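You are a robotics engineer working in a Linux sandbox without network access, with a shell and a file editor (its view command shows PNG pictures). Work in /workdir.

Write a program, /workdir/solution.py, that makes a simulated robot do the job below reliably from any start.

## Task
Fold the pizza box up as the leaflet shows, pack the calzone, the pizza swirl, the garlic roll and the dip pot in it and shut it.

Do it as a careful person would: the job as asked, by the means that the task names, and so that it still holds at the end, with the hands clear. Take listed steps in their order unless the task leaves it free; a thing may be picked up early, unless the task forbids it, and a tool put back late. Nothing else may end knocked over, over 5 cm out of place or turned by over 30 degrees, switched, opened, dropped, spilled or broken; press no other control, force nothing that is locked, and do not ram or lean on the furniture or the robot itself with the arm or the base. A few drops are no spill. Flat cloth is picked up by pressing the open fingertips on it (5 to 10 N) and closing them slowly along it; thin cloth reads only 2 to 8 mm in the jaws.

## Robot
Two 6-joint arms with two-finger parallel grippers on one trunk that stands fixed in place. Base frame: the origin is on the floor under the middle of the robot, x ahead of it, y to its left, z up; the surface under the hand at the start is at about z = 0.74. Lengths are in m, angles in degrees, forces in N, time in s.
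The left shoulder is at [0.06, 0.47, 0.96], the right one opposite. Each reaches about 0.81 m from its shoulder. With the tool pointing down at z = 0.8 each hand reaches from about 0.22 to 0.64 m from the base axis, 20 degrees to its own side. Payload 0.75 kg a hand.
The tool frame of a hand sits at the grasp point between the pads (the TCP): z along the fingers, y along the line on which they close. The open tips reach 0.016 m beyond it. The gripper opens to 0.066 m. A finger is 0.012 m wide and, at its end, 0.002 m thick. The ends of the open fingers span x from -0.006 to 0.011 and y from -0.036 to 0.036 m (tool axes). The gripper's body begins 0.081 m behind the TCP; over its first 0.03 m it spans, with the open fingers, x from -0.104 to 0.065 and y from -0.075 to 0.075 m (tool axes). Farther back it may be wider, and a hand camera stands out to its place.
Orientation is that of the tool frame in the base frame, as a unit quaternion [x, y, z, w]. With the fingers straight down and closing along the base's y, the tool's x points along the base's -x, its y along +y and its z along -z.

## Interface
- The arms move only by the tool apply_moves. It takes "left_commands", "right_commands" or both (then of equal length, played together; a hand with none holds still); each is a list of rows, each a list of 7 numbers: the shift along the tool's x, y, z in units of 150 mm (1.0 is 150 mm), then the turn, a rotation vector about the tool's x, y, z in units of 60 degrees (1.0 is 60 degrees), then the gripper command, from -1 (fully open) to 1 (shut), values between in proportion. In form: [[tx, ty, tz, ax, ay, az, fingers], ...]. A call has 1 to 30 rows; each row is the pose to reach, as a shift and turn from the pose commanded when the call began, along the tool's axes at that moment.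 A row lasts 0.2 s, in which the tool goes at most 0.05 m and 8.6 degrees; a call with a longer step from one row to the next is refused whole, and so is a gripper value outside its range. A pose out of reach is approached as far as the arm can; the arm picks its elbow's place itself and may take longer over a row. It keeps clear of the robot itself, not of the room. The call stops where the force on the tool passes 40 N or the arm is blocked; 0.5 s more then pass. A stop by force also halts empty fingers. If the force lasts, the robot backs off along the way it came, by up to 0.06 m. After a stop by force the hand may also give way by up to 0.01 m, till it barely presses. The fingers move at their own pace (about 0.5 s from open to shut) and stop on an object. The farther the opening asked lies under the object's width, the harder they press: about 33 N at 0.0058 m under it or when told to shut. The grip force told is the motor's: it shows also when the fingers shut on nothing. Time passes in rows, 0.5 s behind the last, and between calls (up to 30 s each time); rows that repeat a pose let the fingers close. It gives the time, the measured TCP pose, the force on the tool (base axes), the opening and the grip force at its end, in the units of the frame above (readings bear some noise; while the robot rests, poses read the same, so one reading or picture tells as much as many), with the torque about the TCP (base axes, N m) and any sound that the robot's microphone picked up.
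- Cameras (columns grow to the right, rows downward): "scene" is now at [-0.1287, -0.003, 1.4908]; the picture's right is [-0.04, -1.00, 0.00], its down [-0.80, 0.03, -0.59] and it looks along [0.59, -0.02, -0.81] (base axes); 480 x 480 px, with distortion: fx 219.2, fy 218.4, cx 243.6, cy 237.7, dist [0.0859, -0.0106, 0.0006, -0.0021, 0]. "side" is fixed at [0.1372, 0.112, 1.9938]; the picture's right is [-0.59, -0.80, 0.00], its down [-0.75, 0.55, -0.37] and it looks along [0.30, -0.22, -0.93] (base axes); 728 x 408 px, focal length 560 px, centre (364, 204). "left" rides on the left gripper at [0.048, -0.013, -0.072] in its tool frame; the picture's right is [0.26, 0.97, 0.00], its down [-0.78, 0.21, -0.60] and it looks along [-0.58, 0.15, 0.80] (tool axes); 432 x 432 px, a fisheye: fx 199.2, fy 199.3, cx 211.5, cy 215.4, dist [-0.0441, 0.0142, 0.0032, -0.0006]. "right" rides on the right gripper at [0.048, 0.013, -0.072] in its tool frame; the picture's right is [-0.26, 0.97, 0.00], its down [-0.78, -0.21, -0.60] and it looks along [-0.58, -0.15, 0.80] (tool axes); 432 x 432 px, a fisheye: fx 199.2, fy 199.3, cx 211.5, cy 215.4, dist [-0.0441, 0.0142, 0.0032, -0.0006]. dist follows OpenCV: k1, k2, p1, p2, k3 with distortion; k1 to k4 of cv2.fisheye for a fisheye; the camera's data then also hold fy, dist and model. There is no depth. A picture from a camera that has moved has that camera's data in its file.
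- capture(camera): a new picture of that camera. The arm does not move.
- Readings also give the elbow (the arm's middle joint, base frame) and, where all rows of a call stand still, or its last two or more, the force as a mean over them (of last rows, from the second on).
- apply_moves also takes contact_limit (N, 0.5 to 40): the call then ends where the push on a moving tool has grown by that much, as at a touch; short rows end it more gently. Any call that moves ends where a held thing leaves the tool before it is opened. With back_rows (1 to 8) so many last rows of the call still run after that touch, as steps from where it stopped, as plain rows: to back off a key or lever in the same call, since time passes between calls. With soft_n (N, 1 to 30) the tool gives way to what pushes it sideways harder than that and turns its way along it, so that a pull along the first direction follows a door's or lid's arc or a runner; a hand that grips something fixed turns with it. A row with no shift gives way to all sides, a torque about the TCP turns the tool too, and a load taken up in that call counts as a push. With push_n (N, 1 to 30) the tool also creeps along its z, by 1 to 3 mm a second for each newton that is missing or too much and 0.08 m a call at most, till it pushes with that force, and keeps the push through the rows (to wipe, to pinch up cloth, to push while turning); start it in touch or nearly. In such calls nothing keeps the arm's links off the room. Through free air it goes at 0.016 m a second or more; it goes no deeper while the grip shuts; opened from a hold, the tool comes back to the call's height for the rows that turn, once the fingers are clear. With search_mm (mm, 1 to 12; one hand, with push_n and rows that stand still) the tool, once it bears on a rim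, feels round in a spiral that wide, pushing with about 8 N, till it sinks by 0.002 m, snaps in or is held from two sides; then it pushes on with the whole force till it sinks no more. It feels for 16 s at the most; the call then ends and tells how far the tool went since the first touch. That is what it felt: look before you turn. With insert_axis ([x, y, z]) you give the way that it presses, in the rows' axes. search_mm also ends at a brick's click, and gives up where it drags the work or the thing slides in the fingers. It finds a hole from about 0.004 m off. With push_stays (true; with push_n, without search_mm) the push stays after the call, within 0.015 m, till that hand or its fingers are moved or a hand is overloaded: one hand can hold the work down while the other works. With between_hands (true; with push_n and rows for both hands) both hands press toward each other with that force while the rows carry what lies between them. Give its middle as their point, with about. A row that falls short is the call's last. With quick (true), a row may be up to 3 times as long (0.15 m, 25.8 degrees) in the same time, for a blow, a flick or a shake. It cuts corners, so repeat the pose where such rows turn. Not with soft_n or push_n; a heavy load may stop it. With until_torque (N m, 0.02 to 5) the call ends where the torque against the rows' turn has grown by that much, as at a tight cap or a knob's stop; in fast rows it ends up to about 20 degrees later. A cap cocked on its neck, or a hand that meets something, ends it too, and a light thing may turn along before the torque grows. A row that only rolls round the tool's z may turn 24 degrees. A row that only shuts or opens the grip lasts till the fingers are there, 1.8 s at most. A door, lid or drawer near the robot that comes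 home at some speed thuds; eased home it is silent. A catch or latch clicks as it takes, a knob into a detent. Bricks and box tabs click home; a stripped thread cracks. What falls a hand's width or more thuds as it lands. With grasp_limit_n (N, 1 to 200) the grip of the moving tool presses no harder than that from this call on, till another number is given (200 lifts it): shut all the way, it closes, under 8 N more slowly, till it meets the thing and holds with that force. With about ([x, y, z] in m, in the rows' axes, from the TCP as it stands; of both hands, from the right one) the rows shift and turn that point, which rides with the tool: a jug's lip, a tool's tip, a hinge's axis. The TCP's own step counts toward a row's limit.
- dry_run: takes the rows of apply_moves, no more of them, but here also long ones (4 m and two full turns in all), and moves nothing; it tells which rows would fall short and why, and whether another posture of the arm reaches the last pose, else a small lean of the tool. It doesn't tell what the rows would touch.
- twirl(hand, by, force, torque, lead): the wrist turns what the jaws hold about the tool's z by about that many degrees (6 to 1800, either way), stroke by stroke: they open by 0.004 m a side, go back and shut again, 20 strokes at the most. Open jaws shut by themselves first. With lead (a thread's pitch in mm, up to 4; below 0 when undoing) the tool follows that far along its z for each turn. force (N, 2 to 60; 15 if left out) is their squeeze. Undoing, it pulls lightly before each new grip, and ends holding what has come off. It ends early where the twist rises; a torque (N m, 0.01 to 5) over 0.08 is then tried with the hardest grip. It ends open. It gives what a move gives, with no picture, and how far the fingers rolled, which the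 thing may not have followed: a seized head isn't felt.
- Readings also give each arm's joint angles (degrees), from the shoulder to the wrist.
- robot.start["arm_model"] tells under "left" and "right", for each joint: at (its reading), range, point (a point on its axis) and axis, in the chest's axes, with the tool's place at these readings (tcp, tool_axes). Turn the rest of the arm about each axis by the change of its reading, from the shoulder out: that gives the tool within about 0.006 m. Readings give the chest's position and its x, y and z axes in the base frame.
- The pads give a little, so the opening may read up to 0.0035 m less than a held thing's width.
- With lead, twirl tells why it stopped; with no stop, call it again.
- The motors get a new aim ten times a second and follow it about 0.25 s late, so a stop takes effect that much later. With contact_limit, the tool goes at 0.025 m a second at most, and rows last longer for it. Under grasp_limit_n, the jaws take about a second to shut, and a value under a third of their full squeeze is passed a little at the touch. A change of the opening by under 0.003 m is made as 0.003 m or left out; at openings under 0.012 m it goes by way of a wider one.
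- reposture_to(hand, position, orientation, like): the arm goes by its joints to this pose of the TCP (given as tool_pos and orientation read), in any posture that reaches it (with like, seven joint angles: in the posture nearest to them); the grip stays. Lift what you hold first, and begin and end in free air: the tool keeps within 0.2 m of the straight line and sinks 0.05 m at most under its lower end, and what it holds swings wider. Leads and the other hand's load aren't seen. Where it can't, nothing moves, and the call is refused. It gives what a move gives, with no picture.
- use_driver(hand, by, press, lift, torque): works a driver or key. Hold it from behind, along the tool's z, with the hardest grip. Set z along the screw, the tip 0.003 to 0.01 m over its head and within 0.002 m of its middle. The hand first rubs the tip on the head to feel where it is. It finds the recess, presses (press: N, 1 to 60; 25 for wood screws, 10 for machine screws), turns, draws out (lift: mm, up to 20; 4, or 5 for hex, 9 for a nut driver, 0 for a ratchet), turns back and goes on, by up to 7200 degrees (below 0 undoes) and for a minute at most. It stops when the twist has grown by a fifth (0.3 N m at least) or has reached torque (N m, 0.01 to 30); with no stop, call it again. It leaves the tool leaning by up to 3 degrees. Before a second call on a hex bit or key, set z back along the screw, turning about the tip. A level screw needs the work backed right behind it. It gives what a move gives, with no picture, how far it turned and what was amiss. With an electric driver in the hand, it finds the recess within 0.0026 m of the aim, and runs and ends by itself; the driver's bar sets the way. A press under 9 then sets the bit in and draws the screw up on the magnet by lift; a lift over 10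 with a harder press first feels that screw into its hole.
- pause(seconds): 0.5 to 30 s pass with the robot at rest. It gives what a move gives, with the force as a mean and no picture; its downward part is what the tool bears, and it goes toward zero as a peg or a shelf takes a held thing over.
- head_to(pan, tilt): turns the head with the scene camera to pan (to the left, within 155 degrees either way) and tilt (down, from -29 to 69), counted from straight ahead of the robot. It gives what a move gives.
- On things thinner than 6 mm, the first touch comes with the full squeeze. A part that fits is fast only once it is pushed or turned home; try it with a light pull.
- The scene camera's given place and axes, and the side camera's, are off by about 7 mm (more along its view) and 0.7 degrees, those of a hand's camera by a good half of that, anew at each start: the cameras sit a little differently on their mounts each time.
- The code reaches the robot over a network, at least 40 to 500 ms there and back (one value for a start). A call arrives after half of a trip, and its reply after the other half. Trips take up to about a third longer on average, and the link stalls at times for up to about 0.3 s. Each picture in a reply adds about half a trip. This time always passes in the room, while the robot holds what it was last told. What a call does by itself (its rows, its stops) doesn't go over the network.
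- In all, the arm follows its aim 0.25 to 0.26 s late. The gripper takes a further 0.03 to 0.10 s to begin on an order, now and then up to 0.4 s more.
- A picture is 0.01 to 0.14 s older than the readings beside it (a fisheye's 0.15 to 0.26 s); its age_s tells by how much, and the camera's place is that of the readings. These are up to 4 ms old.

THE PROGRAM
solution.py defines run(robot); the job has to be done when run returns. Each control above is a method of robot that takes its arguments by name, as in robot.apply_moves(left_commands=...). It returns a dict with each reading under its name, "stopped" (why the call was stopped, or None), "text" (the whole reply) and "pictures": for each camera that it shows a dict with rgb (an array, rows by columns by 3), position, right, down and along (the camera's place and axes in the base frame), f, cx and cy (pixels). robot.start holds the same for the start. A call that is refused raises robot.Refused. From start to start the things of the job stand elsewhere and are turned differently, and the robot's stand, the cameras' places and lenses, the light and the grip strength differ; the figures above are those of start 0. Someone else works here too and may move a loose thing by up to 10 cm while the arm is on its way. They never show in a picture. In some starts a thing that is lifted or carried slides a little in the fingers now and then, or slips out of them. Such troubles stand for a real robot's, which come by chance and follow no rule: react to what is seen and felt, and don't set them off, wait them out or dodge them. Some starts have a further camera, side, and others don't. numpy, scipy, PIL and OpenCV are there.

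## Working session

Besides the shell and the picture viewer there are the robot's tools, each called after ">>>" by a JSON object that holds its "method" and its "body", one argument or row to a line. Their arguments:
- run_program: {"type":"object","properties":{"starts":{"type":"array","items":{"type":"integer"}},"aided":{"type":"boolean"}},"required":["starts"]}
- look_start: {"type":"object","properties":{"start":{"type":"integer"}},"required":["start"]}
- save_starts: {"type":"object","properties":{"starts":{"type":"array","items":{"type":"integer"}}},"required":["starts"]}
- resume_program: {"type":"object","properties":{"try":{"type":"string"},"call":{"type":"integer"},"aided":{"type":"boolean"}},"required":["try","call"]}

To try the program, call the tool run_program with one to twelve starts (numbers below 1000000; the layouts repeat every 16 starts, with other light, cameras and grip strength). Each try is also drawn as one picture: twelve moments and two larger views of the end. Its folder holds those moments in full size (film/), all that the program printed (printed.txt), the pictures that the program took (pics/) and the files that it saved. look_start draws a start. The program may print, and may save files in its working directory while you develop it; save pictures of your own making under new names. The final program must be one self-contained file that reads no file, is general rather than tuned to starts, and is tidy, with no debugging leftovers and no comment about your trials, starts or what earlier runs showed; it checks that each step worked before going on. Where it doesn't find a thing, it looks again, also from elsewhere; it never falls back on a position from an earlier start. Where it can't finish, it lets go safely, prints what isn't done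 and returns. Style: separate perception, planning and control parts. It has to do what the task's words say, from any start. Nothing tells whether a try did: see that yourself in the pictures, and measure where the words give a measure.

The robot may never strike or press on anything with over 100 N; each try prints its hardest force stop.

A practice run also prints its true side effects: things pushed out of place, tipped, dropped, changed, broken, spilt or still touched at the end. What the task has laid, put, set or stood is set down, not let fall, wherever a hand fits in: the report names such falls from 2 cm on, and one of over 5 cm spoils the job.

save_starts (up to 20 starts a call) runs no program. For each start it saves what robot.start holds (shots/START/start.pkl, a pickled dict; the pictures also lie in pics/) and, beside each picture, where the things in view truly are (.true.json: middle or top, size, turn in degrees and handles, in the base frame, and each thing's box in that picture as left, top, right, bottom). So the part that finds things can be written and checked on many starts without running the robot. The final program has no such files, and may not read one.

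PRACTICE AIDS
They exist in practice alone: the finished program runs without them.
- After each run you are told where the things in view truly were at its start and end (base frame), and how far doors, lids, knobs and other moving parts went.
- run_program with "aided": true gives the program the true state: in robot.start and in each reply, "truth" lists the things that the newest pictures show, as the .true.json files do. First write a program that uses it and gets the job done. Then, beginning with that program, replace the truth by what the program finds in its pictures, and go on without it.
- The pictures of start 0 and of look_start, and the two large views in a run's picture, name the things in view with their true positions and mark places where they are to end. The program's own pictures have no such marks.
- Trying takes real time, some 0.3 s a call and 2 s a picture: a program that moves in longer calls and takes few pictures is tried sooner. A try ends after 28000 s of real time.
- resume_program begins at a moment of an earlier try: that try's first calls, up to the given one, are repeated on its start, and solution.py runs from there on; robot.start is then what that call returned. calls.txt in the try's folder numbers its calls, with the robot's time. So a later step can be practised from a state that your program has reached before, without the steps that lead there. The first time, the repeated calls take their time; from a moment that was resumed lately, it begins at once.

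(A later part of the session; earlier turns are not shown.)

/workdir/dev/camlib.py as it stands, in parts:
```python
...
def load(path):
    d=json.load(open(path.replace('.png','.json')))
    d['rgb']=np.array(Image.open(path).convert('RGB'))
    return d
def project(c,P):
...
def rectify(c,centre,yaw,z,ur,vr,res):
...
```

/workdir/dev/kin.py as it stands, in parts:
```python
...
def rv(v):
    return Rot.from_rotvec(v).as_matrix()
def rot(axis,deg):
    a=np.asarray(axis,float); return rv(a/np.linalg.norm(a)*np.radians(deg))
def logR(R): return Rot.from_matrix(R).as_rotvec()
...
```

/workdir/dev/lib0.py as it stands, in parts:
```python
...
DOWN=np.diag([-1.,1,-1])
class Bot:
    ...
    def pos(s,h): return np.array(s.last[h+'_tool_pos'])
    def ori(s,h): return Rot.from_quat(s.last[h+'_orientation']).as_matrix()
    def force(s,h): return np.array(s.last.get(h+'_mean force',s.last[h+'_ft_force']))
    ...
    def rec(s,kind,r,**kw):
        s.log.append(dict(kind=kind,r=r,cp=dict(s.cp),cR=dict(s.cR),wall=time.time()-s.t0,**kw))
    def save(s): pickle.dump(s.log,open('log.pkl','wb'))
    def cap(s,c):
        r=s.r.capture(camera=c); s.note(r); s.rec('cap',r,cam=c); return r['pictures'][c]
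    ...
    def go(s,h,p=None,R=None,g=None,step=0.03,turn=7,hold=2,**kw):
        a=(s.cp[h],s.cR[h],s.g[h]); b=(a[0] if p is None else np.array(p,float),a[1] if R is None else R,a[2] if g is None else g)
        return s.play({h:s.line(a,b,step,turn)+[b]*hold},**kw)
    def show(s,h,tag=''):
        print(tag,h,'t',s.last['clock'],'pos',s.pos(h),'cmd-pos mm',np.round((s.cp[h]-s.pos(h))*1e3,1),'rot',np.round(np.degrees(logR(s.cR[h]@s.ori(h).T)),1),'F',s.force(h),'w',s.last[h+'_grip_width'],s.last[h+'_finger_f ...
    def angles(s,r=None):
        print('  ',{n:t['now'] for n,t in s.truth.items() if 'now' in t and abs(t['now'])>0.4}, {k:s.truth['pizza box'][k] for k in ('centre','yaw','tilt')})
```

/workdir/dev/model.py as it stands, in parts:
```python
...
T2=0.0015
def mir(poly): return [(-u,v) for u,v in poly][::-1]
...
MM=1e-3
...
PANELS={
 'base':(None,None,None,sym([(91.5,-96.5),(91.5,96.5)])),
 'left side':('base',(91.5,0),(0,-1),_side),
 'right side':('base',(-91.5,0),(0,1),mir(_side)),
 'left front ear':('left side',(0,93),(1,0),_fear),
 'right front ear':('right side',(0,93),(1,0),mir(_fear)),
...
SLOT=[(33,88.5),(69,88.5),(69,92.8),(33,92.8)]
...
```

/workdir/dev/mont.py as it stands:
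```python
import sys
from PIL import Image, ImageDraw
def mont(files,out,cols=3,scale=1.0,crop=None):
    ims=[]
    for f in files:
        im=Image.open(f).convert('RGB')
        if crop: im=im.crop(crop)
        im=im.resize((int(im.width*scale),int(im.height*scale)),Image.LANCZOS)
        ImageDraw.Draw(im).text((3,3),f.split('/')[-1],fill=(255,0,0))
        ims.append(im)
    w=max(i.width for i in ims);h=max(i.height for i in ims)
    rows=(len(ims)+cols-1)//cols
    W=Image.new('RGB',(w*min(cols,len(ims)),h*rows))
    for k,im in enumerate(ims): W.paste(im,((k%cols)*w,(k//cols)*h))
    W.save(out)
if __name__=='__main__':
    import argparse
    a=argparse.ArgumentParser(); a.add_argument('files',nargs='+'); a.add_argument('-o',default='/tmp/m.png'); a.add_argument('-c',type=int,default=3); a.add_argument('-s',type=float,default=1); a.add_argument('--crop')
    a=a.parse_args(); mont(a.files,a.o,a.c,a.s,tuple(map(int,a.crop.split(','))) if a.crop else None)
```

View /tmp/m.png

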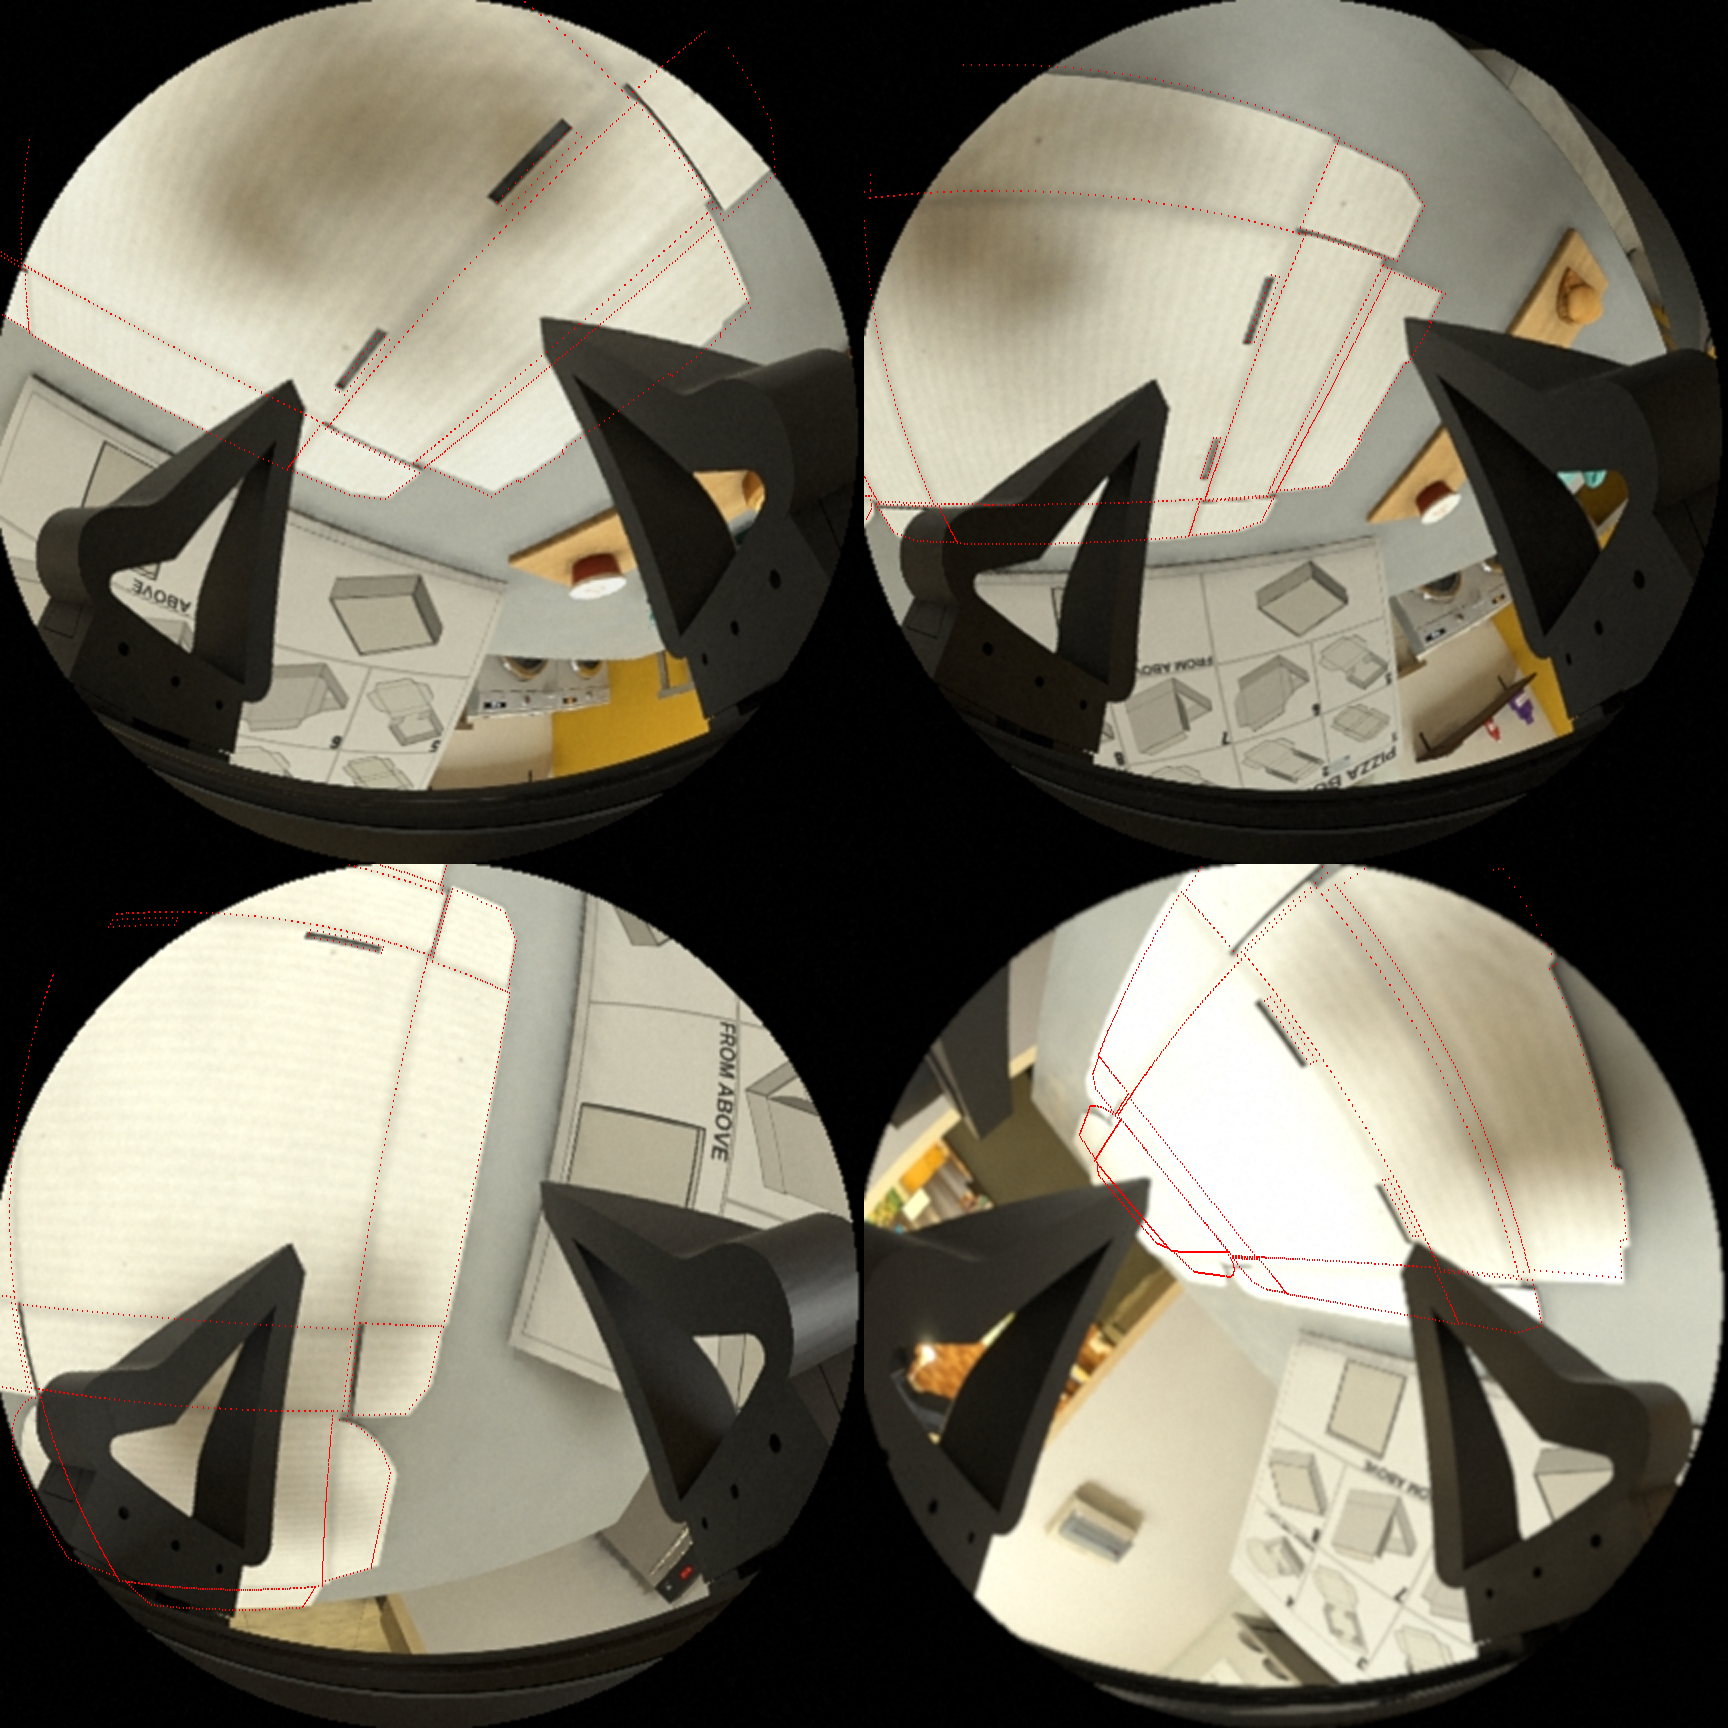

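```bash
cd /workdir; cat > dev/flatfit.py <<'EOF'
import numpy as np, cv2
from kin import *
from camlib import project
from model import *
from scipy.ndimage import map_coordinates
HALF=[(0,198.5),(34,198.5),(35,201.2),(66,201.2),(67,198.5),(87,198.5),(87.5,153),None,(94.3,152),(128,152),(138.2,133),(138.2,93),None,(139.6,93),(139.6,-93),None,(138.2,-93),(138.2,-129),(128,-147),(100,-147),None,(103,-156.5),(112,-166),(120,-178),(126,-193),(126,-306),(88,-320),None,(81,-328),(69,-367),(0,-367)]
def samples(step=4):
    P=[];T=[];K=[]
    def add(a,b,k):
        a=np.array(a,float);b=np.array(b,float);L=np.linalg.norm(b-a)
        if L<5: return
        n=max(1,int(L/step))
        for s in (np.arange(n)+.5)/n:
            p=a+(b-a)*s;t=(b-a)/L
            P.append(p);T.append(t);K.append(k)
            P.append(p*[-1,1]);T.append(t*[1,-1]);K.append(k)
    for a,b in zip(HALF,HALF[1:]):
        if a and b: add(a,b,0)   # card lies to the right of the way
    add((93.4,95),(93.4,143),1); add((93,-95),(93,-143),1)
    return np.c_[np.array(P)*MM,np.full(len(P),T2)],np.c_[T,np.zeros(len(T))],np.array(K)
S=samples()
def moved(pic,x):
    R=rv(x[3:]); c=dict(pic); c['position']=np.array(pic['position'])+x[:3]
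    for k in ('right','down','along'): c[k]=R@np.array(pic[k])
    return c
def fit(pic,Rb,tb,x0=None,ranges=(14,10,7,4,3,2.5,2.5)):
    g=pic['rgb'].astype(np.float32).mean(2)
    dark=cv2.dilate(cv2.morphologyEx((g<70).astype(np.uint8),cv2.MORPH_OPEN,np.ones((5,5),np.uint8)),np.ones((9,9),np.uint8)) if pic.get('model')=='fisheye' else np.zeros(g.shape,np.uint8)
    g=cv2.GaussianBlur(g,(0,0),0.7)
    P=S[0]@Rb.T+tb; T=S[1]@Rb.T; N=np.cross(T,[0,0,1.]); K=S[2]
    x=np.zeros(6) if x0 is None else x0.copy()
    for r in ranges:
        c=moved(pic,x); uv=project(c,P); t=project(c,P+T*1e-3)-uv; t/=np.linalg.norm(t,axis=1)[:,None]
        n=np.c_[-t[:,1],t[:,0]]; n*=np.sign(((project(c,P+N*1e-3)-uv)*n).sum(1))[:,None]
        s=np.arange(-r-2,r+2.01,0.5); Q=uv[:,None]+n[:,None]*s[None,:,None]
        I=map_coordinates(g,[Q[...,1],Q[...,0]],order=1,cval=0); D=map_coordinates(dark,[Q[...,1],Q[...,0]],order=0,cval=1)
        resp=np.where(K[:,None]==0,I[:,5:-3]-I[:,3:-5],np.minimum(I[:,8:],I[:,:-8])-I[:,4:-4])*(D[:,4:-4]==0); ss=s[4:-4]
        j=np.argmax(resp*np.exp(-0.5*(ss/r)**2),1); i=np.arange(len(j)); jj=np.clip(j,1,len(ss)-2)
        a,b_,c_=resp[i,jj-1],resp[i,jj],resp[i,jj+1]
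        d=ss[jj]+0.5*np.clip(0.5*(a-c_)/np.minimum(a-2*b_+c_,-1e-6),-1,1)
        ok=(b_>4)&(j==jj)&(D[:,len(s)//2]==0)&((P-c['position'])@c['along']>0)
        J=np.stack([((project(moved(pic,x+e*1e-5),P)-uv)*n).sum(1)/1e-5 for e in np.eye(6)],1)[ok]; d=d[ok]
        W=np.diag(1/np.array([.01]*3+[.05]*3)**2); dx=np.zeros(6)
        for _ in range(8):
            e=d-J@dx; w=1/(1+(e/max(0.4,r/5))**2)
            dx=np.linalg.solve(J.T@(J*w[:,None])+W,J.T@(w*d)-W@x)
        x+=dx
    e=d-J@dx
    return x,ok.sum(),np.median(np.abs(e))
EOF
python3 - <<'EOF'
import sys; sys.path.insert(0,'dev')
from lib0 import *
from flatfit import *
from camlib import *
L=pickle.load(open('runs/003_start2/log.pkl','rb'))
Rb,tb=rot([0,0,1],1.4),np.array([0.4054,-0.2207,0.7415])
res=0.0003; ur=(-0.15,0.15); vr=(-0.38,0.21)
acc=0;wacc=0
for k,e in enumerate(L):
    if e['kind']!='cap': continue
    h=e['cam']; pic=e['r']['pictures'][h]
    x,n,m=fit(pic,Rb,tb)
    if h in H:
        r=L[k-1]['r']; p=np.array(r[h+'_tool_pos'])
        tip=x[:3]+np.cross(x[3:],p-pic['position'])
        print(h,p,'cam',np.round(x[:3]*1e3,1),'tcp',np.round(tip*1e3,1),np.round(np.degrees(x[3:]),2),n,round(m,2))
        if h=='right' and m<0.3:
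            c=moved(pic,x); im=rectify(c,tb,np.radians(1.4),0.743,ur,vr,res).astype(np.float32).mean(2)
            u=np.arange(ur[1],ur[0],-res); v=np.arange(vr[1],vr[0],-res); U,V=np.meshgrid(u,v,indexing='ij')
            P=np.stack([U,V,0*U],-1)@Rb.T+tb; d=P-c['position']; dist=np.linalg.norm(d,axis=2)
            dark=cv2.dilate(cv2.morphologyEx((im<70).astype(np.uint8),cv2.MORPH_OPEN,np.ones((25,25),np.uint8)),np.ones((31,31),np.uint8))
            w=(-d[...,2]/dist**3)**3*(dark==0)*(d@c['along']>0.45*dist)
            acc=acc+w*im; wacc=wacc+w
    else: print(h,x,n,m)
M=np.clip((acc/(wacc+1e-9)-100)*1.7,0,255).astype(np.uint8)
M=cv2.cvtColor(M,cv2.COLOR_GRAY2RGB)
for poly in [P[3] for P in PANELS.values()]+[SLOT,mir(SLOT)]:
    for u,v in poly: cv2.circle(M,(int(round((vr[1]-v*MM)/res)),int(round((ur[1]-u*MM)/res))),2,(255,0,0),-1)
Image.fromarray(M).save('/tmp/m.png')
EOF
```

```text
right [ 0.4087 -0.1294  0.8065] cam [1.  1.8 0.3] tcp [1.4 1.4 0.3] [ 0.12  0.02 -0.62] 131 0.26
right [ 0.4156 -0.1357  0.8047] cam [ 0.3  2.  -0.1] tcp [0.9 1.4 0.1] [ 0.04 -0.13 -0.76] 130 0.24
right [ 0.4046 -0.1265  0.803 ] cam [0.7 1.8 0.4] tcp [1.1 1.4 0.4] [ 0.12 -0.01 -0.63] 132 0.22
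right [ 0.3725 -0.1733  0.8076] cam [ 1.8  4.6 -0.2] tcp [2.2 2.8 1.2] [-0.34 -1.1  -1.31] 130 0.11
right [ 0.3639 -0.1808  0.8161] cam [ 1.6  4.6 -0. ] tcp [2.  2.8 1.3] [-0.41 -0.99 -1.25] 188 0.21
right [ 0.3575 -0.1808  0.8305] cam [1.4 4.4 0. ] tcp [1.8 2.7 1.4] [-0.37 -1.11 -1.25] 227 0.17
right [ 0.4922 -0.1888  0.8294] cam [-0.2 -5.2  1. ] tcp [-0.5 -4.4  0.6] [ 1.28  0.18 -0.3 ] 96 0.16
right [ 0.4956 -0.1985  0.8274] cam [-1.6 -2.8 -1.3] tcp [-1.1 -2.4 -0.8] [ 1.   -0.56 -0.45] 94 0.16
right [ 0.4988 -0.1967  0.8334] cam [-0.9 -4.1 -0.1] tcp [-0.8 -3.4 -0.1] [ 1.14 -0.2  -0.39] 91 0.15
right [ 0.3139 -0.2373  0.822 ] cam [2.3 0.2 0.9] tcp [ 1.  -0.5  0.5] [-0.16  0.8  -0.71] 309 0.2
right [ 0.3152 -0.2423  0.8324] cam [ 2.6 -0.2  1.1] tcp [ 1.2 -0.8  0.6] [-0.18  0.85 -0.73] 310 0.18
right [ 0.3133 -0.2438  0.8383] cam [ 2.5 -0.2  1. ] tcp [ 1.1 -1.   0.6] [-0.22  0.81 -0.76] 312 0.19
right [ 0.3336 -0.1671  0.8416] cam [ 0.6 -0.3  2.9] tcp [ 0.1 -0.7  2.1] [ 0.11  0.98 -0.56] 173 0.27
right [ 0.3244 -0.1752  0.8473] cam [-0.5  2.   2.6] tcp [-0.6  1.   1.7] [-0.3   0.76 -0.76] 180 0.24
right [ 0.3337 -0.1677  0.8509] cam [ 0.6 -0.2  2.7] tcp [ 0.2 -0.6  2. ] [ 0.08  0.92 -0.6 ] 183 0.22
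right [ 0.3578 -0.3658  0.8371] cam [1.9 5.6 0.7] tcp [2.5 3.5 1.3] [-1.08 -0.58 -0.98] 258 0.21
right [ 0.3532 -0.3629  0.8418] cam [2.2 5.5 0.9] tcp [2.8 3.4 1.5] [-1.08 -0.61 -0.96] 262 0.21
right [ 0.3631 -0.3729  0.8449] cam [2.3 5.7 1.1] tcp [2.8 3.5 1.7] [-1.09 -0.51 -1.  ] 255 0.23
right [ 0.4857 -0.2638  0.8372] cam [ 3.1  4.  -0.4] tcp [ 1.2  2.5 -1. ] [-0.51  1.15 -1.21] 212 0.17
right [ 0.4919 -0.2539  0.838 ] cam [ 3.3  3.3 -0.7] tcp [ 1.3  1.8 -1.2] [-0.55  1.11 -1.2 ] 208 0.19
right [ 0.4884 -0.2442  0.8342] cam [ 3.   3.6 -0.8] tcp [ 1.2  2.1 -1.3] [-0.5   1.03 -1.2 ] 206 0.25
right [ 0.4688 -0.3511  0.8481] cam [2.4 3.3 0.2] tcp [1.8 1.5 1.5] [-1.1  -0.58 -1.33] 187 0.26
right [ 0.4746 -0.363   0.8452] cam [2.1 3.7 0. ] tcp [1.5 1.7 1.4] [-1.19 -0.64 -1.39] 178 0.29
right [ 0.4609 -0.3677  0.8364] cam [ 1.4  3.3 -0.2] tcp [0.9 1.4 1.2] [-1.2  -0.76 -1.38] 169 0.26
left [ 0.3165 -0.0567  0.8315] cam [ 4.3 -3.2 -1. ] tcp [ 2.8 -3.1 -3. ] [ 0.86  1.41 -0.5 ] 282 0.15
left [ 0.3153 -0.0477  0.8248] cam [ 3.9 -3.1 -0.8] tcp [ 2.6 -2.9 -2.8] [ 0.78  1.46 -0.4 ] 258 0.16
left [ 0.3242 -0.0507  0.834 ] cam [ 4.6 -3.  -1. ] tcp [ 3.1 -2.9 -3.1] [ 0.81  1.47 -0.49] 265 0.17
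left [ 0.3314 -0.0202  0.8185] cam [ 4.3 -3.7 -3.5] tcp [ 3.4 -3.1 -5.1] [ 1.03  0.84 -0.21] 290 0.23
left [ 0.3262 -0.0127  0.8197] cam [ 3.9 -3.7 -3. ] tcp [ 3.  -3.1 -4.8] [ 1.09  0.8  -0.23] 340 0.23
left [ 0.316  -0.0162  0.8182] cam [ 4.  -3.7 -3. ] tcp [ 3.2 -3.1 -4.7] [ 1.07  0.82 -0.21] 371 0.24
left [ 0.4021 -0.0755  0.8408] cam [ 4.7 -3.3 -4.1] tcp [ 3.4 -3.1 -6.3] [ 1.17  0.96 -0.57] 331 0.19
left [ 0.4032 -0.0776  0.842 ] cam [ 4.3 -3.  -4.1] tcp [ 3.1 -2.9 -6.1] [ 1.1   0.91 -0.55] 310 0.2
left [ 0.3899 -0.0874  0.8365] cam [ 4.6 -3.2 -3.9] tcp [ 3.4 -3.1 -5.9] [ 1.06  0.96 -0.59] 297 0.2
scene [ 0.0022 -0.007  -0.0121  0.0022  0.0123  0.0001] 410 0.16952212345632897
side [-0.0033 -0.006  -0.0072  0.0014 -0.0121 -0.0007] 377 0.1855228131120813
```

View /tmp/m.png

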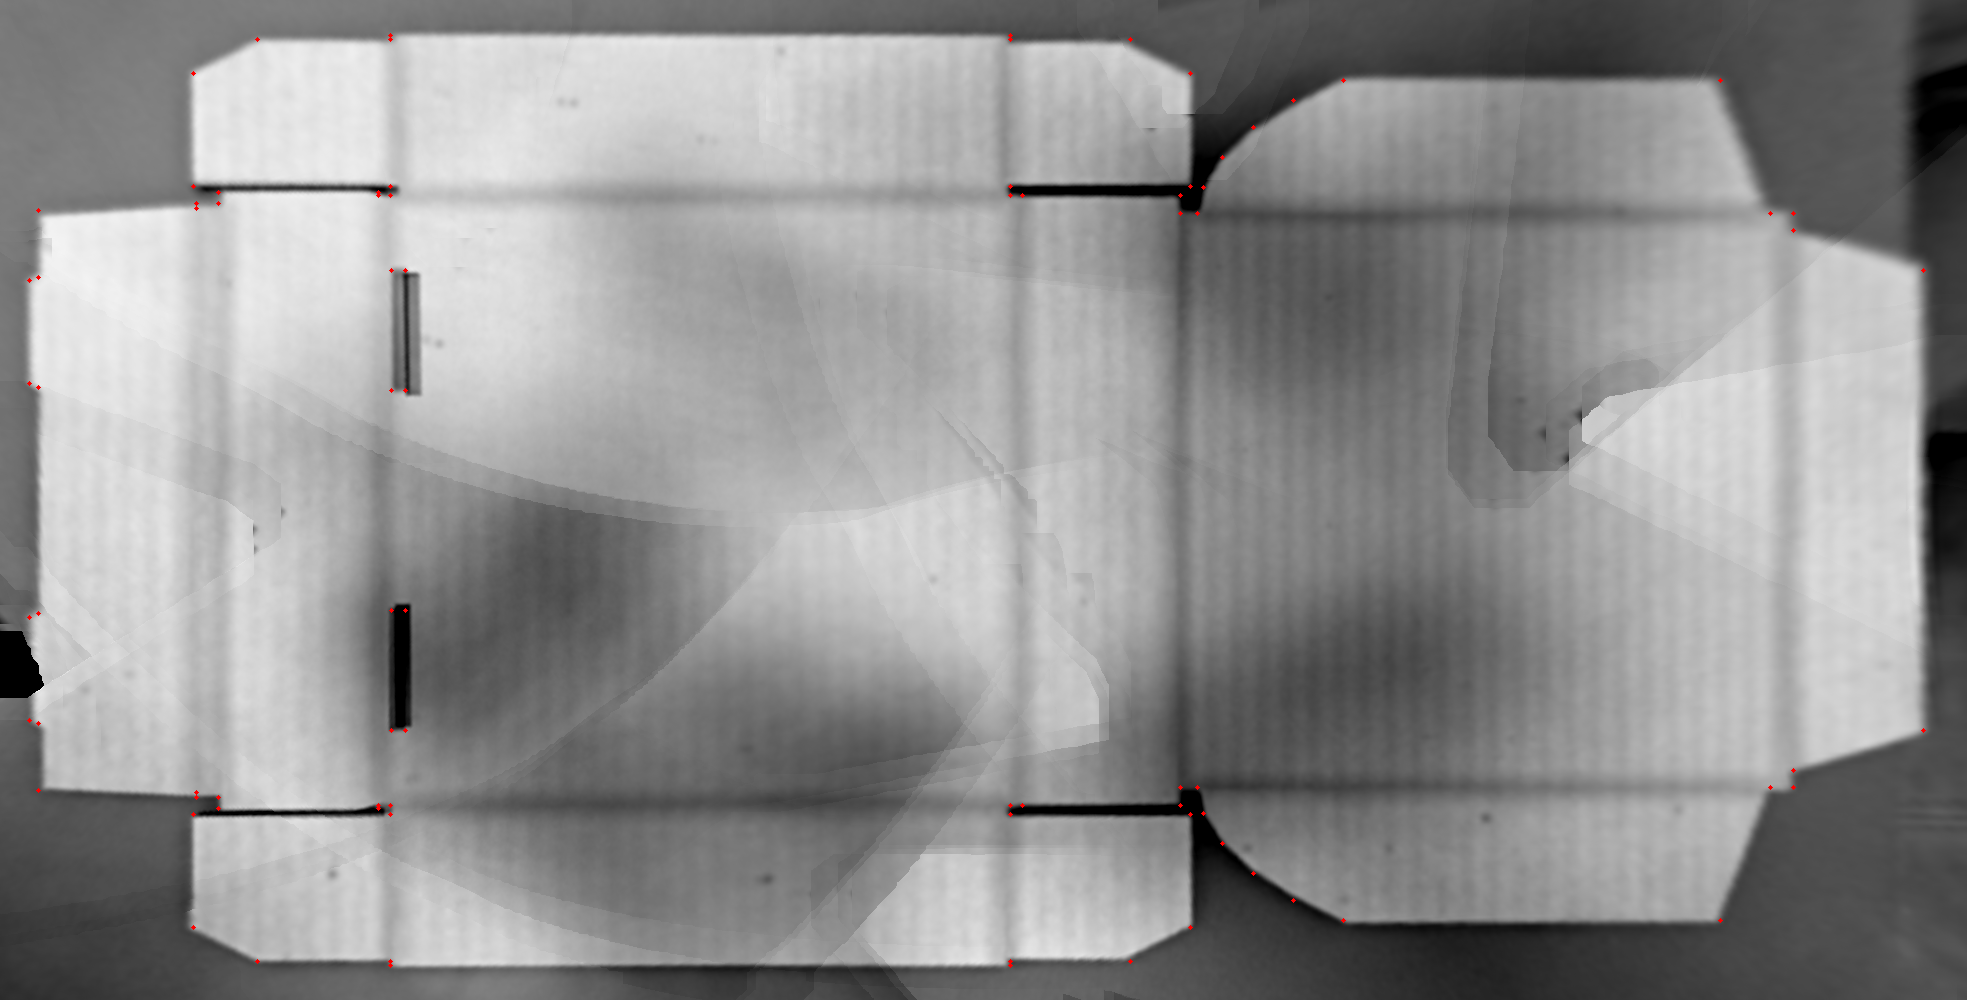

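```bash
cd /workdir; cat >> dev/lib0.py <<'EOF'
    def reach(s,h,p,R,g=None,n=2,**kw):
        p=np.array(p,float)
        s.go(h,p,R,g,**kw)
        for _ in range(n):
            e=p-s.pos(h); w=logR(R@s.ori(h).T)
            if np.linalg.norm(e)<0.0008 and np.linalg.norm(w)<0.006: break
            s.go(h,s.cp[h]+e,rv(w)@s.cR[h])
def G(w): return 1-2*w/0.066
X,Y,Z=np.eye(3)
EOF
cat > solution.py <<'EOF'
import sys; sys.path.insert(0,'/workdir/dev')
from lib0 import *
import flatfit
def run(robot):
    b=Bot(robot); b.rec('start',robot.start)
    Rb,tb=rot(Z,1.4),np.array([0.4054,-0.2207,0.7415])
    W=lambda u,v,w: tb+Rb@np.array([u,v,w])*1e-3
    h='right'
    b.go('left',[0.29,-0.02,0.83],rot(X,-50)@rot(Z,90)@DOWN)
    R=Rb@rot(Y,2.9*-1)@rot(Z,90)@DOWN
    b.reach(h,W(-113,0,40),R); b.show(h)
    pic=b.cap(h); x,n,m=flatfit.fit(pic,Rb,tb); tip=x[:3]+np.cross(x[3:],b.pos(h)-pic['position']); print(tip,np.degrees(x[3:]),n,m)
    R=rv(-x[3:])@R
    b.reach(h,W(-113,0,24)-tip,R); b.show(h)
    for k in range(8):
        b.go(h,b.cp[h]-Z*0.003); b.show(h,'down')
    b.cap(h); b.cap('left'); b.angles()
    for w in (0.062,0.058,0.054,0.050):
        b.go(h,g=G(w),grasp_limit_n=6,hold=4); b.show(h,'close'); b.angles()
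    b.cap(h); b.cap('left'); b.angles()
    piv=b.cp[h]+Rb@np.array([0.025,0,-0.016]); p0=b.cp[h]; R0=b.cR[h]
    for a in (5,10,15,20,30,40):
        Q=rot(Rb@Y,a)
        b.go(h,piv+Q@(p0-piv),Q@R0,g=G(0.046),turn=3); b.show(h,f'rot{a}'); b.cap(h); b.cap('left'); b.angles()
    b.go(h,g=-1,hold=3); b.cap(h); b.angles()
    b.go(h,b.cp[h]+Z*0.06); b.cap(h); b.cap('left'); b.angles()
    b.last=robot.pause(seconds=10); b.cap(h); b.angles()
    b.save(); print('wall',time.time()-b.t0)
EOF
```

```text
(no output)
```

>>> {"method": "run_program", "body": {
  "starts": [2],
  "aided": true
}}

```text
start 2: the program ran to its end; ended at 70 s after 48 calls; force stops 0; side effects: none; picture: runs/004_start2/film.png
truly, at the start (base frame, m): pizza box middle [0.405, -0.221, 0.741], turned -179.0 degrees; calzone middle [0.265, 0.125, 0.762], turned -87.0 degrees; pizza box inside top [0.406, -0.222, 0.743], turned -179.0 degrees; pizza swirl middle [0.345, 0.121, 0.76], turned -53.0 degrees; garlic roll middle [0.425, 0.118, 0.762], turned -93.0 degrees; dip pot middle [0.503, 0.114, 0.762], turned -83.0 degrees; pizza box right front ear middle [0.287, -0.101, 0.741], turned to -0.0 degrees (shut 90.0, open 0.0); pizza box front wall middle [0.402, -0.1, 0.741], turned to -0.0 degrees (shut 90.0, open 0.0); pizza box wall top middle [0.402, -0.073, 0.741], turned to -0.0 degrees (shut 90.0, open 0.0); pizza box inner wall middle [0.401, -0.046, 0.741], turned to 0.0 degrees (shut 90.0, open 0.0); pizza box right side middle [0.29, -0.224, 0.741], turned to 0.0 degrees (shut 90.0, open 0.0); pizza box left front ear middle [0.518, -0.095, 0.741], turned to -0.0 degrees (shut 90.0, open 0.0); cooling board middle [0.385, 0.12, 0.745], turned -93.0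 degrees; pizza box left side middle [0.521, -0.218, 0.741], turned to 0.0 degrees (shut 90.0, open 0.0); pizza box right back ear middle [0.293, -0.344, 0.741], turned to 0.0 degrees (shut 90.0, open 0.0); pizza box back wall middle [0.409, -0.341, 0.741], turned to -0.0 degrees (shut 90.0, open 0.0)
truly, at the end (base frame, m): pizza box middle [0.411, -0.219, 0.741], turned -179.0 degrees; calzone middle [0.265, 0.125, 0.762], turned -87.0 degrees; pizza box inside top [0.411, -0.22, 0.743], turned -179.0 degrees; pizza swirl middle [0.345, 0.121, 0.76], turned -53.0 degrees; garlic roll middle [0.425, 0.118, 0.762], turned -93.0 degrees; dip pot middle [0.503, 0.114, 0.762], turned -83.0 degrees; pizza box right side middle [0.296, -0.221, 0.744], turned to 4.9 degrees (shut 90.0, open 0.0); pizza box right front ear middle [0.293, -0.099, 0.744], turned to -0.0 degrees (shut 90.0, open 0.0); pizza box right back ear middle [0.299, -0.341, 0.744], turned to 0.1 degrees (shut 90.0, open 0.0); pizza box inner wall middle [0.407, -0.044, 0.742], turned to -0.0 degrees (shut 90.0, open 0.0); pizza box wall top middle [0.408, -0.07, 0.742], turned to -0.0 degrees (shut 90.0, open 0.0); pizza box front wall middle [0.409, -0.098, 0.742], turned to 0.2 degrees (shut 90.0, open 0.0); pizza box back wall middle [0.414, -0.339, 0.742], turned to 0.0 degrees (shut 90.0, open 0.0); cooling board middle [0.385, 0.12, 0.745], turned -93.0 degrees; pizza box left side middle [0.527, -0.216, 0.742], turned to 0.0 degrees (shut 90.0, open 0.0); pizza box right lid wing middle [0.311, -0.461, 0.742], turned to 0.0 degrees (shut 90.0, open 0.0)
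truly, parts that move: pizza box right front ear turns from 90 (shut) to 0 (open) degrees: -0 at the start, -0 to -0 on the way, -0 at the end; pizza box front wall turns from 90 (shut) to 0 (open) degrees: -0 at the start, -0 to 0.2 on the way, 0.2 at the end; pizza box wall top turns from 90 (shut) to 0 (open) degrees: -0 at the start, -0 to -0 on the way, -0 at the end; pizza box inner wall turns from 90 (shut) to 0 (open) degrees: 0 at the start, 0 to 0 on the way, -0 at the end; pizza box right side turns from 90 (shut) to 0 (open) degrees: 0 at the start, 0 to 20.9 on the way, 4.9 at the end; pizza box left front ear turns from 90 (shut) to 0 (open) degrees: -0 at the start, -0 to -0 on the way, -0 at the end; pizza box left side turns from 90 (shut) to 0 (open) degrees: 0 at the start, 0 to 0 on the way, 0 at the end; pizza box right back ear turns from 90 (shut) to 0 (open) degrees: 0 at the start, 0 to 0.1 on the way, 0.1 at the end
w': -179.0, 'tilt': 0}
close right t 25.7 pos [ 0.2936 -0.224   0.7579] cmd-pos mm [  0.1  -2.2 -10.4] rot [-0.3  0.1 -0.4] F [-5.5  -4.96 27.13] w 0.064 2.7 
   {} {'centre': [0.405, -0.221, 0.741], 'yaw': -179.0, 'tilt': 0}
close right t 28.1 pos [ 0.2914 -0.2239  0.7575] cmd-pos mm [  2.3  -2.3 -10. ] rot [-0.2 -0.1 -0.5] F [-7.46 -6.55 29.26] w 0.0592 4.3 
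   {} {'centre': [0.405, -0.221, 0.741], 'yaw': -179.0, 'tilt': 0}
close right t 34.5 pos [ 0.2912 -0.2239  0.7575] cmd-pos mm [  2.5  -2.3 -10. ] rot [-0.2 -0.1 -0.6] F [-8.02 -6.32 30.59] w 0.0588 3.8 
   {} {'centre': [0.405, -0.221, 0.741], 'yaw': -179.0, 'tilt': 0}
close right t 41.0 pos [ 0.2911 -0.2239  0.7576] cmd-pos mm [  2.6  -2.3 -10.1] rot [-0.2 -0.1 -0.6] F [-8.14 -6.49 30.53] w 0.0588 4.0 
   {} {'centre': [0.405, -0.221, 0.741], 'yaw': -179.0, 'tilt': 0}
   {} {'centre': [0.405, -0.221, 0.741], 'yaw': -179.0, 'tilt': 0}
rot5 right t 43.0 pos [ 0.2954 -0.2225  0.7592] cmd-pos mm [-0.2 -3.7 -9.6] rot [-0.9  0.9 -0.4] F [-9.37 -7.21 19.64] w 0.0549 7.6 
   {'right side': 3.3} {'centre': [0.407, -0.22, 0.741], 'yaw': -179.0, 'tilt': 0}
rot10 right t 44.9 pos [ 0.2974 -0.2219  0.7616] cmd-pos mm [ -0.5  -4.2 -10. ] rot [-1.   0.7 -0.3] F [-8.5  -6.99 19.04] w 0.0545 6.4 
   {'right side': 9.2} {'centre': [0.407, -0.22, 0.741], 'yaw': -179.0, 'tilt': 0}
rot15 right t 46.9 pos [ 0.2996 -0.2216  0.7637] cmd-pos mm [ -0.9  -4.5 -10.3] rot [-1.1  0.7 -0.3] F [-8.81 -7.08 19.83] w 0.0542 5.8 
   {'right side': 15.0} {'centre': [0.408, -0.22, 0.741], 'yaw': -179.0, 'tilt': 0}
rot20 right t 48.9 pos [ 0.3016 -0.2213  0.7659] cmd-pos mm [ -0.9  -4.7 -10.9] rot [-0.8  0.6 -0.3] F [-8.4  -5.86 18.35] w 0.054 4.1 
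   {'right side': 20.9} {'centre': [0.408, -0.22, 0.741], 'yaw': -179.0, 'tilt': 0}
rot30 right t 51.3 pos [ 0.3086 -0.2207  0.7681] cmd-pos mm [ -3.5  -5.2 -10.3] rot [-1.3  0.9 -0. ] F [-4.04 -3.28 14.19] w 0.0471 0.1 
   {'right side': 4.9} {'centre': [0.407, -0.219, 0.741], 'yaw': -179.0, 'tilt': 0}
rot40 right t 53.7 pos [ 0.3136 -0.2203  0.7701] cmd-pos mm [ -3.7  -5.5 -10.3] rot [-1.2  0.9  0.5] F [-3.61 -2.55 14.42] w 0.0467 0.1 
   {'right side': 4.9} {'centre': [0.407, -0.219, 0.741], 'yaw': -179.0, 'tilt': 0}
   {'right side': 4.9} {'centre': [0.412, -0.218, 0.741], 'yaw': -179.0, 'tilt': 0}
   {'right side': 4.9} {'centre': [0.411, -0.219, 0.741], 'yaw': -179.0, 'tilt': 0}
   {'right side': 4.9} {'centre': [0.411, -0.219, 0.741], 'yaw': -179.0, 'tilt': 0}
wall 46.955135107040405
```

```bash
cd /workdir; head -12 runs/004_start2/printed.txt; F=($(ls runs/004_start2/pics/*_right.png)); G=($(ls runs/004_start2/pics/*_left.png)); python3 dev/mont.py ${F[2]} ${F[7]} ${F[8]} ${G[1]} ${G[6]} ${G[7]} -c 3 -s 1.5
```

```text
 right t 9.2 pos [ 0.2926 -0.2234  0.7812] cmd-pos mm [-2.3 -6.1 -4.9] rot [-1.1  0.5  0.3] F [0.3  1.56 3.09] w 0.066 0.1 
[-0.0012  0.0019 -0.0083] [ 2.4708  0.634  -1.2525] 149 0.29452139946636274
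 right t 13.3 pos [ 0.294  -0.2243  0.7731] cmd-pos mm [-0.3 -1.9 -1.6] rot [-0.5  0.3  0.1] F [-1.74 -2.14  1.19] w 0.066 0.0 
down right t 14.6 pos [ 0.2933 -0.2251  0.7711] cmd-pos mm [ 0.4 -1.1 -2.6] rot [-0.3 -0.1  0.1] F [-3.35 -3.53  3.2 ] w 0.066 0.0 
down right t 15.9 pos [ 0.2937 -0.2246  0.7686] cmd-pos mm [ 0.  -1.6 -3.1] rot [-0.3  0.1 -0.1] F [-2.8  -3.52  3.39] w 0.066 0.1 
down right t 17.2 pos [ 0.2936 -0.2246  0.7657] cmd-pos mm [ 0.1 -1.6 -3.2] rot [-0.3  0.1 -0.1] F [-3.28 -3.89  3.65] w 0.066 0.0 
down right t 18.4 pos [ 0.2944 -0.2242  0.7632] cmd-pos mm [-0.7 -2.  -3.7] rot [-0.4  0.2 -0.1] F [-2.36 -2.88  3.81] w 0.066 0.1 
down right t 19.7 pos [ 0.2944 -0.2242  0.7595] cmd-pos mm [-0.7 -2.  -3. ] rot [-0.4  0.2 -0.1] F [-1.78 -2.67  3.29] w 0.066 0.0 
down right t 21.0 pos [ 0.2943 -0.2243  0.7583] cmd-pos mm [-0.6 -1.9 -4.8] rot [-0.4  0.2 -0.1] F [-2.29 -2.88  5.93] w 0.066 0.0 
down right t 22.2 pos [ 0.2944 -0.2243  0.7582] cmd-pos mm [-0.7 -1.9 -7.7] rot [-0.4  0.2 -0.1] F [-4.18 -5.12 15.7 ] w 0.066 0.1 
down right t 23.5 pos [ 0.2945 -0.2243  0.7581] cmd-pos mm [ -0.8  -1.9 -10.6] rot [-0.4  0.2 -0.1] F [-5.91 -7.04 25.01] w 0.066 0.2 
   {} {'centre': [0.405, -0.221, 0.741], 'yaw': -179.0, 'tilt': 0}
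```

View /tmp/m.png

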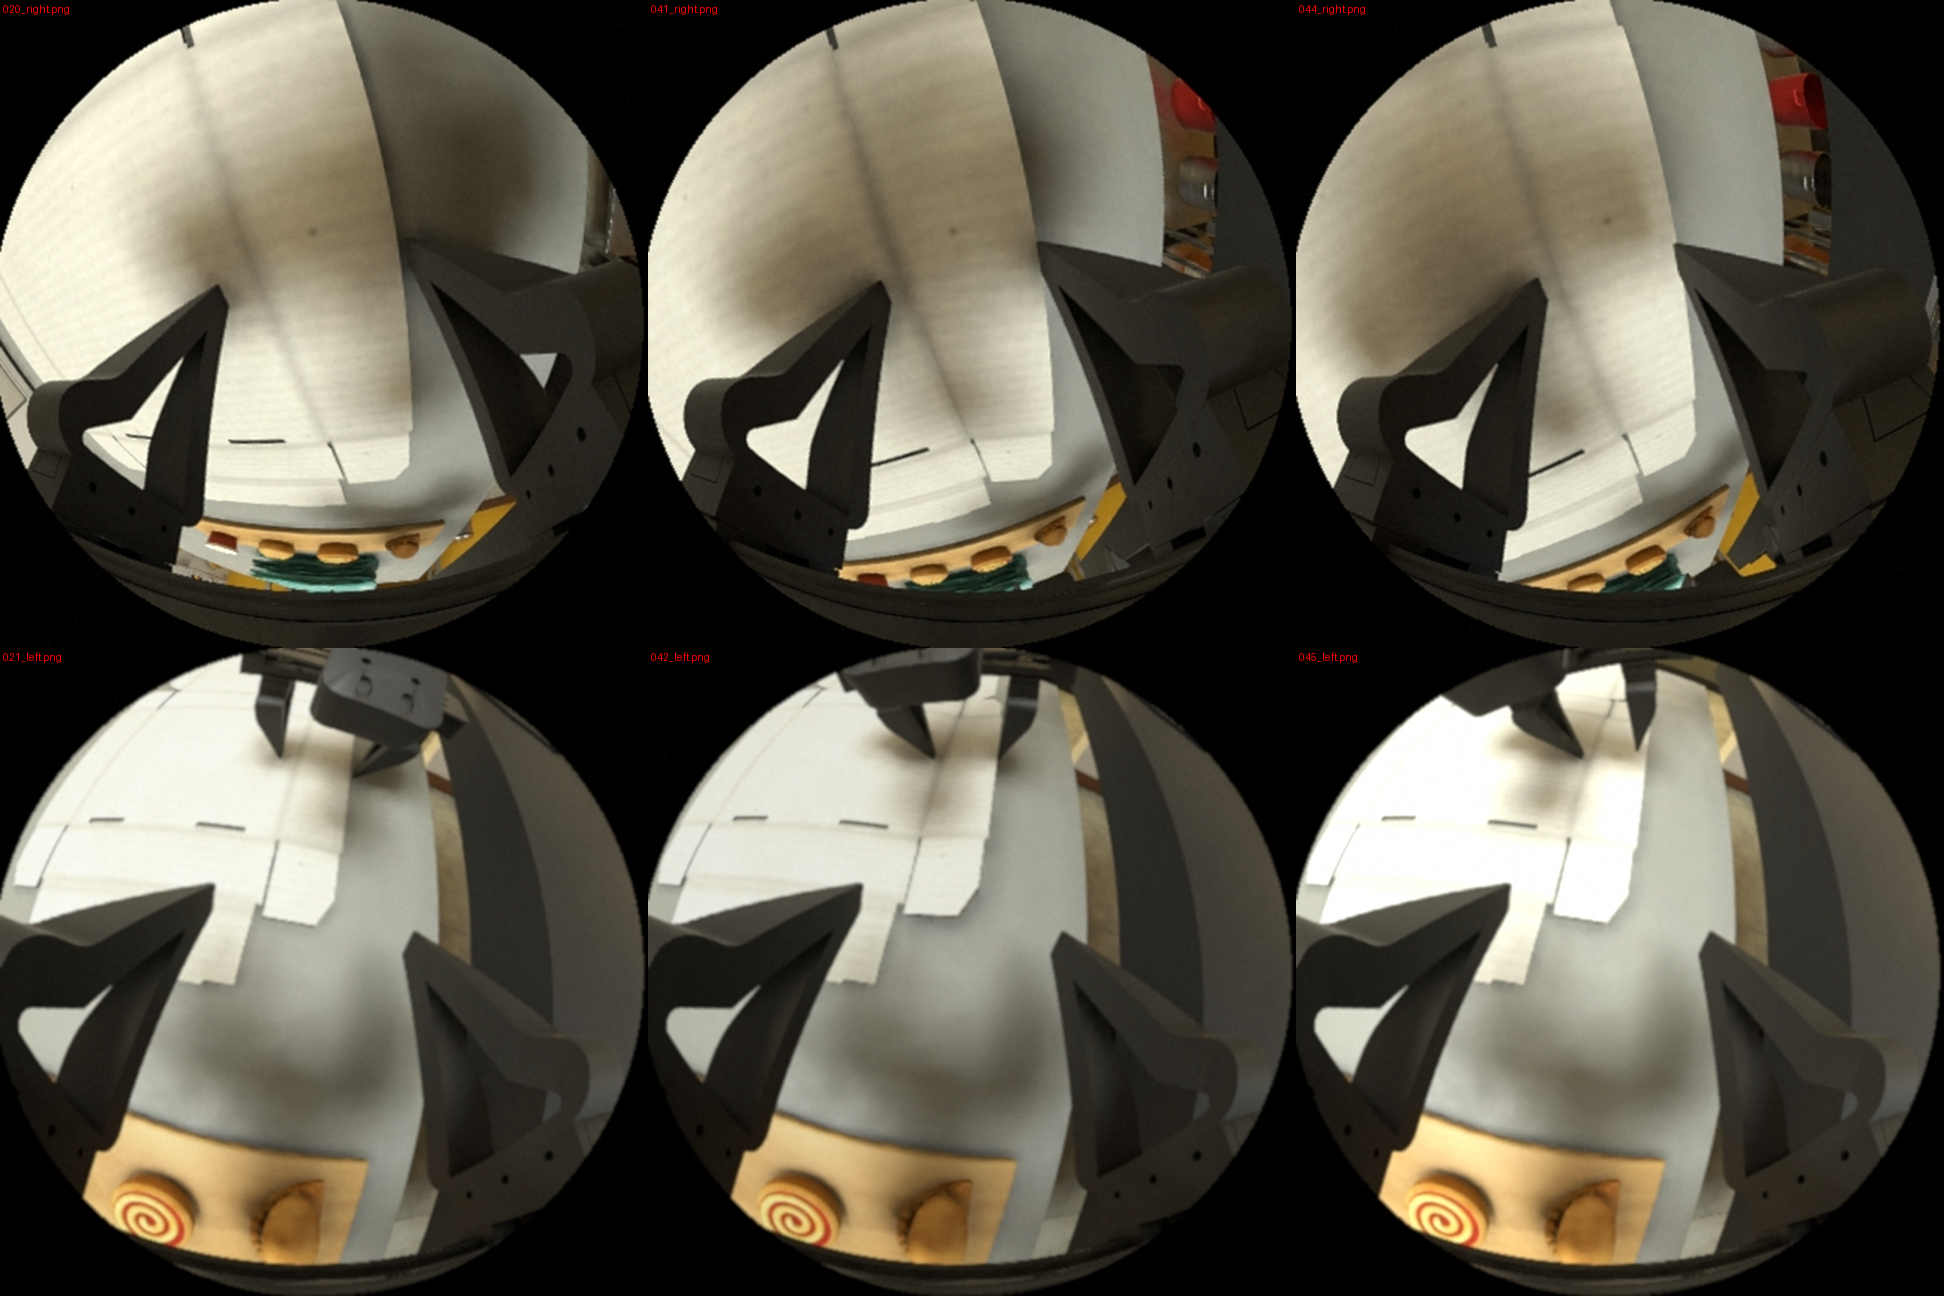

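```bash
cd /workdir; cat > solution.py <<'EOF'
import sys; sys.path.insert(0,'/workdir/dev')
from lib0 import *
import flatfit
def run(robot):
    b=Bot(robot); b.rec('start',robot.start)
    Rb=rot(Z,1.4)
    def W(u,v,w): return np.r_[b.truth['pizza box']['centre'][:2],0.7415]+Rb@np.array([u,v,w])*1e-3
    h='right'
    b.go('left',[0.29,-0.02,0.83],rot(X,-50)@rot(Z,90)@DOWN)
    R=Rb@rot(Y,2.9*-1)@rot(Z,90)@DOWN
    def look(tag,left=False):
        b.show(h,tag); b.cap(h)
        if left: b.cap('left')
        b.angles()
    def down():
        for k in range(15):
            b.go(h,b.cp[h]-Z*0.002,hold=2)
            if b.force(h)[2]>9: break
        b.show(h,'down')
    for angs in ((8,15,20),(10,20,30,40,50),(20,40,55)):
        b.reach(h,W(-113,0,60),R,g=-1); b.reach(h,W(-113,0,22),R); down()
        b.go(h,g=G(0.04),grasp_limit_n=8,hold=3); look('closed')
        piv=b.cp[h]+Rb@np.array([0.025,0,-0.016]); p0=b.cp[h]; R0=b.cR[h]
        for a in angs:
            Q=rot(Rb@Y,a)
            b.go(h,piv+Q@(p0-piv),Q@R0,turn=4); look(f'rot{a}',a==angs[-1])
        b.go(h,b.cp[h]+Z*0.003,g=-1,hold=3)
        b.go(h,b.cp[h]+Z*0.05); look('released',True)
    for a in (0,10,20,30,40,50):
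        R=Rb@rot(Z,90)@DOWN
        b.reach(h,W(-110,0,80),R,g=-1); b.reach(h,W(-110,0,26),R)
        b.go(h,b.cp[h]+Rb@X*0.0185,g=1,grasp_limit_n=15,step=0.004,hold=3); look('pinched')
        piv=b.cp[h]+Rb@np.array([0,0,-0.026]); p0=b.cp[h]; R0=b.cR[h]
        for k in range(10,a+1,10):
            Q=rot(Rb@Y,k); b.go(h,piv+Q@(p0-piv),Q@R0,hold=0)
        look(f'over{a}',True)
        b.go(h,piv+Q@(p0-piv) if 0 else p0,R0,g=-1,hold=3)
        b.go(h,b.cp[h]+Z*0.05); look('released')
    b.last=robot.pause(seconds=20); look('later')
    b.save(); print('wall',time.time()-b.t0)
EOF
```

```text
(no output)
```

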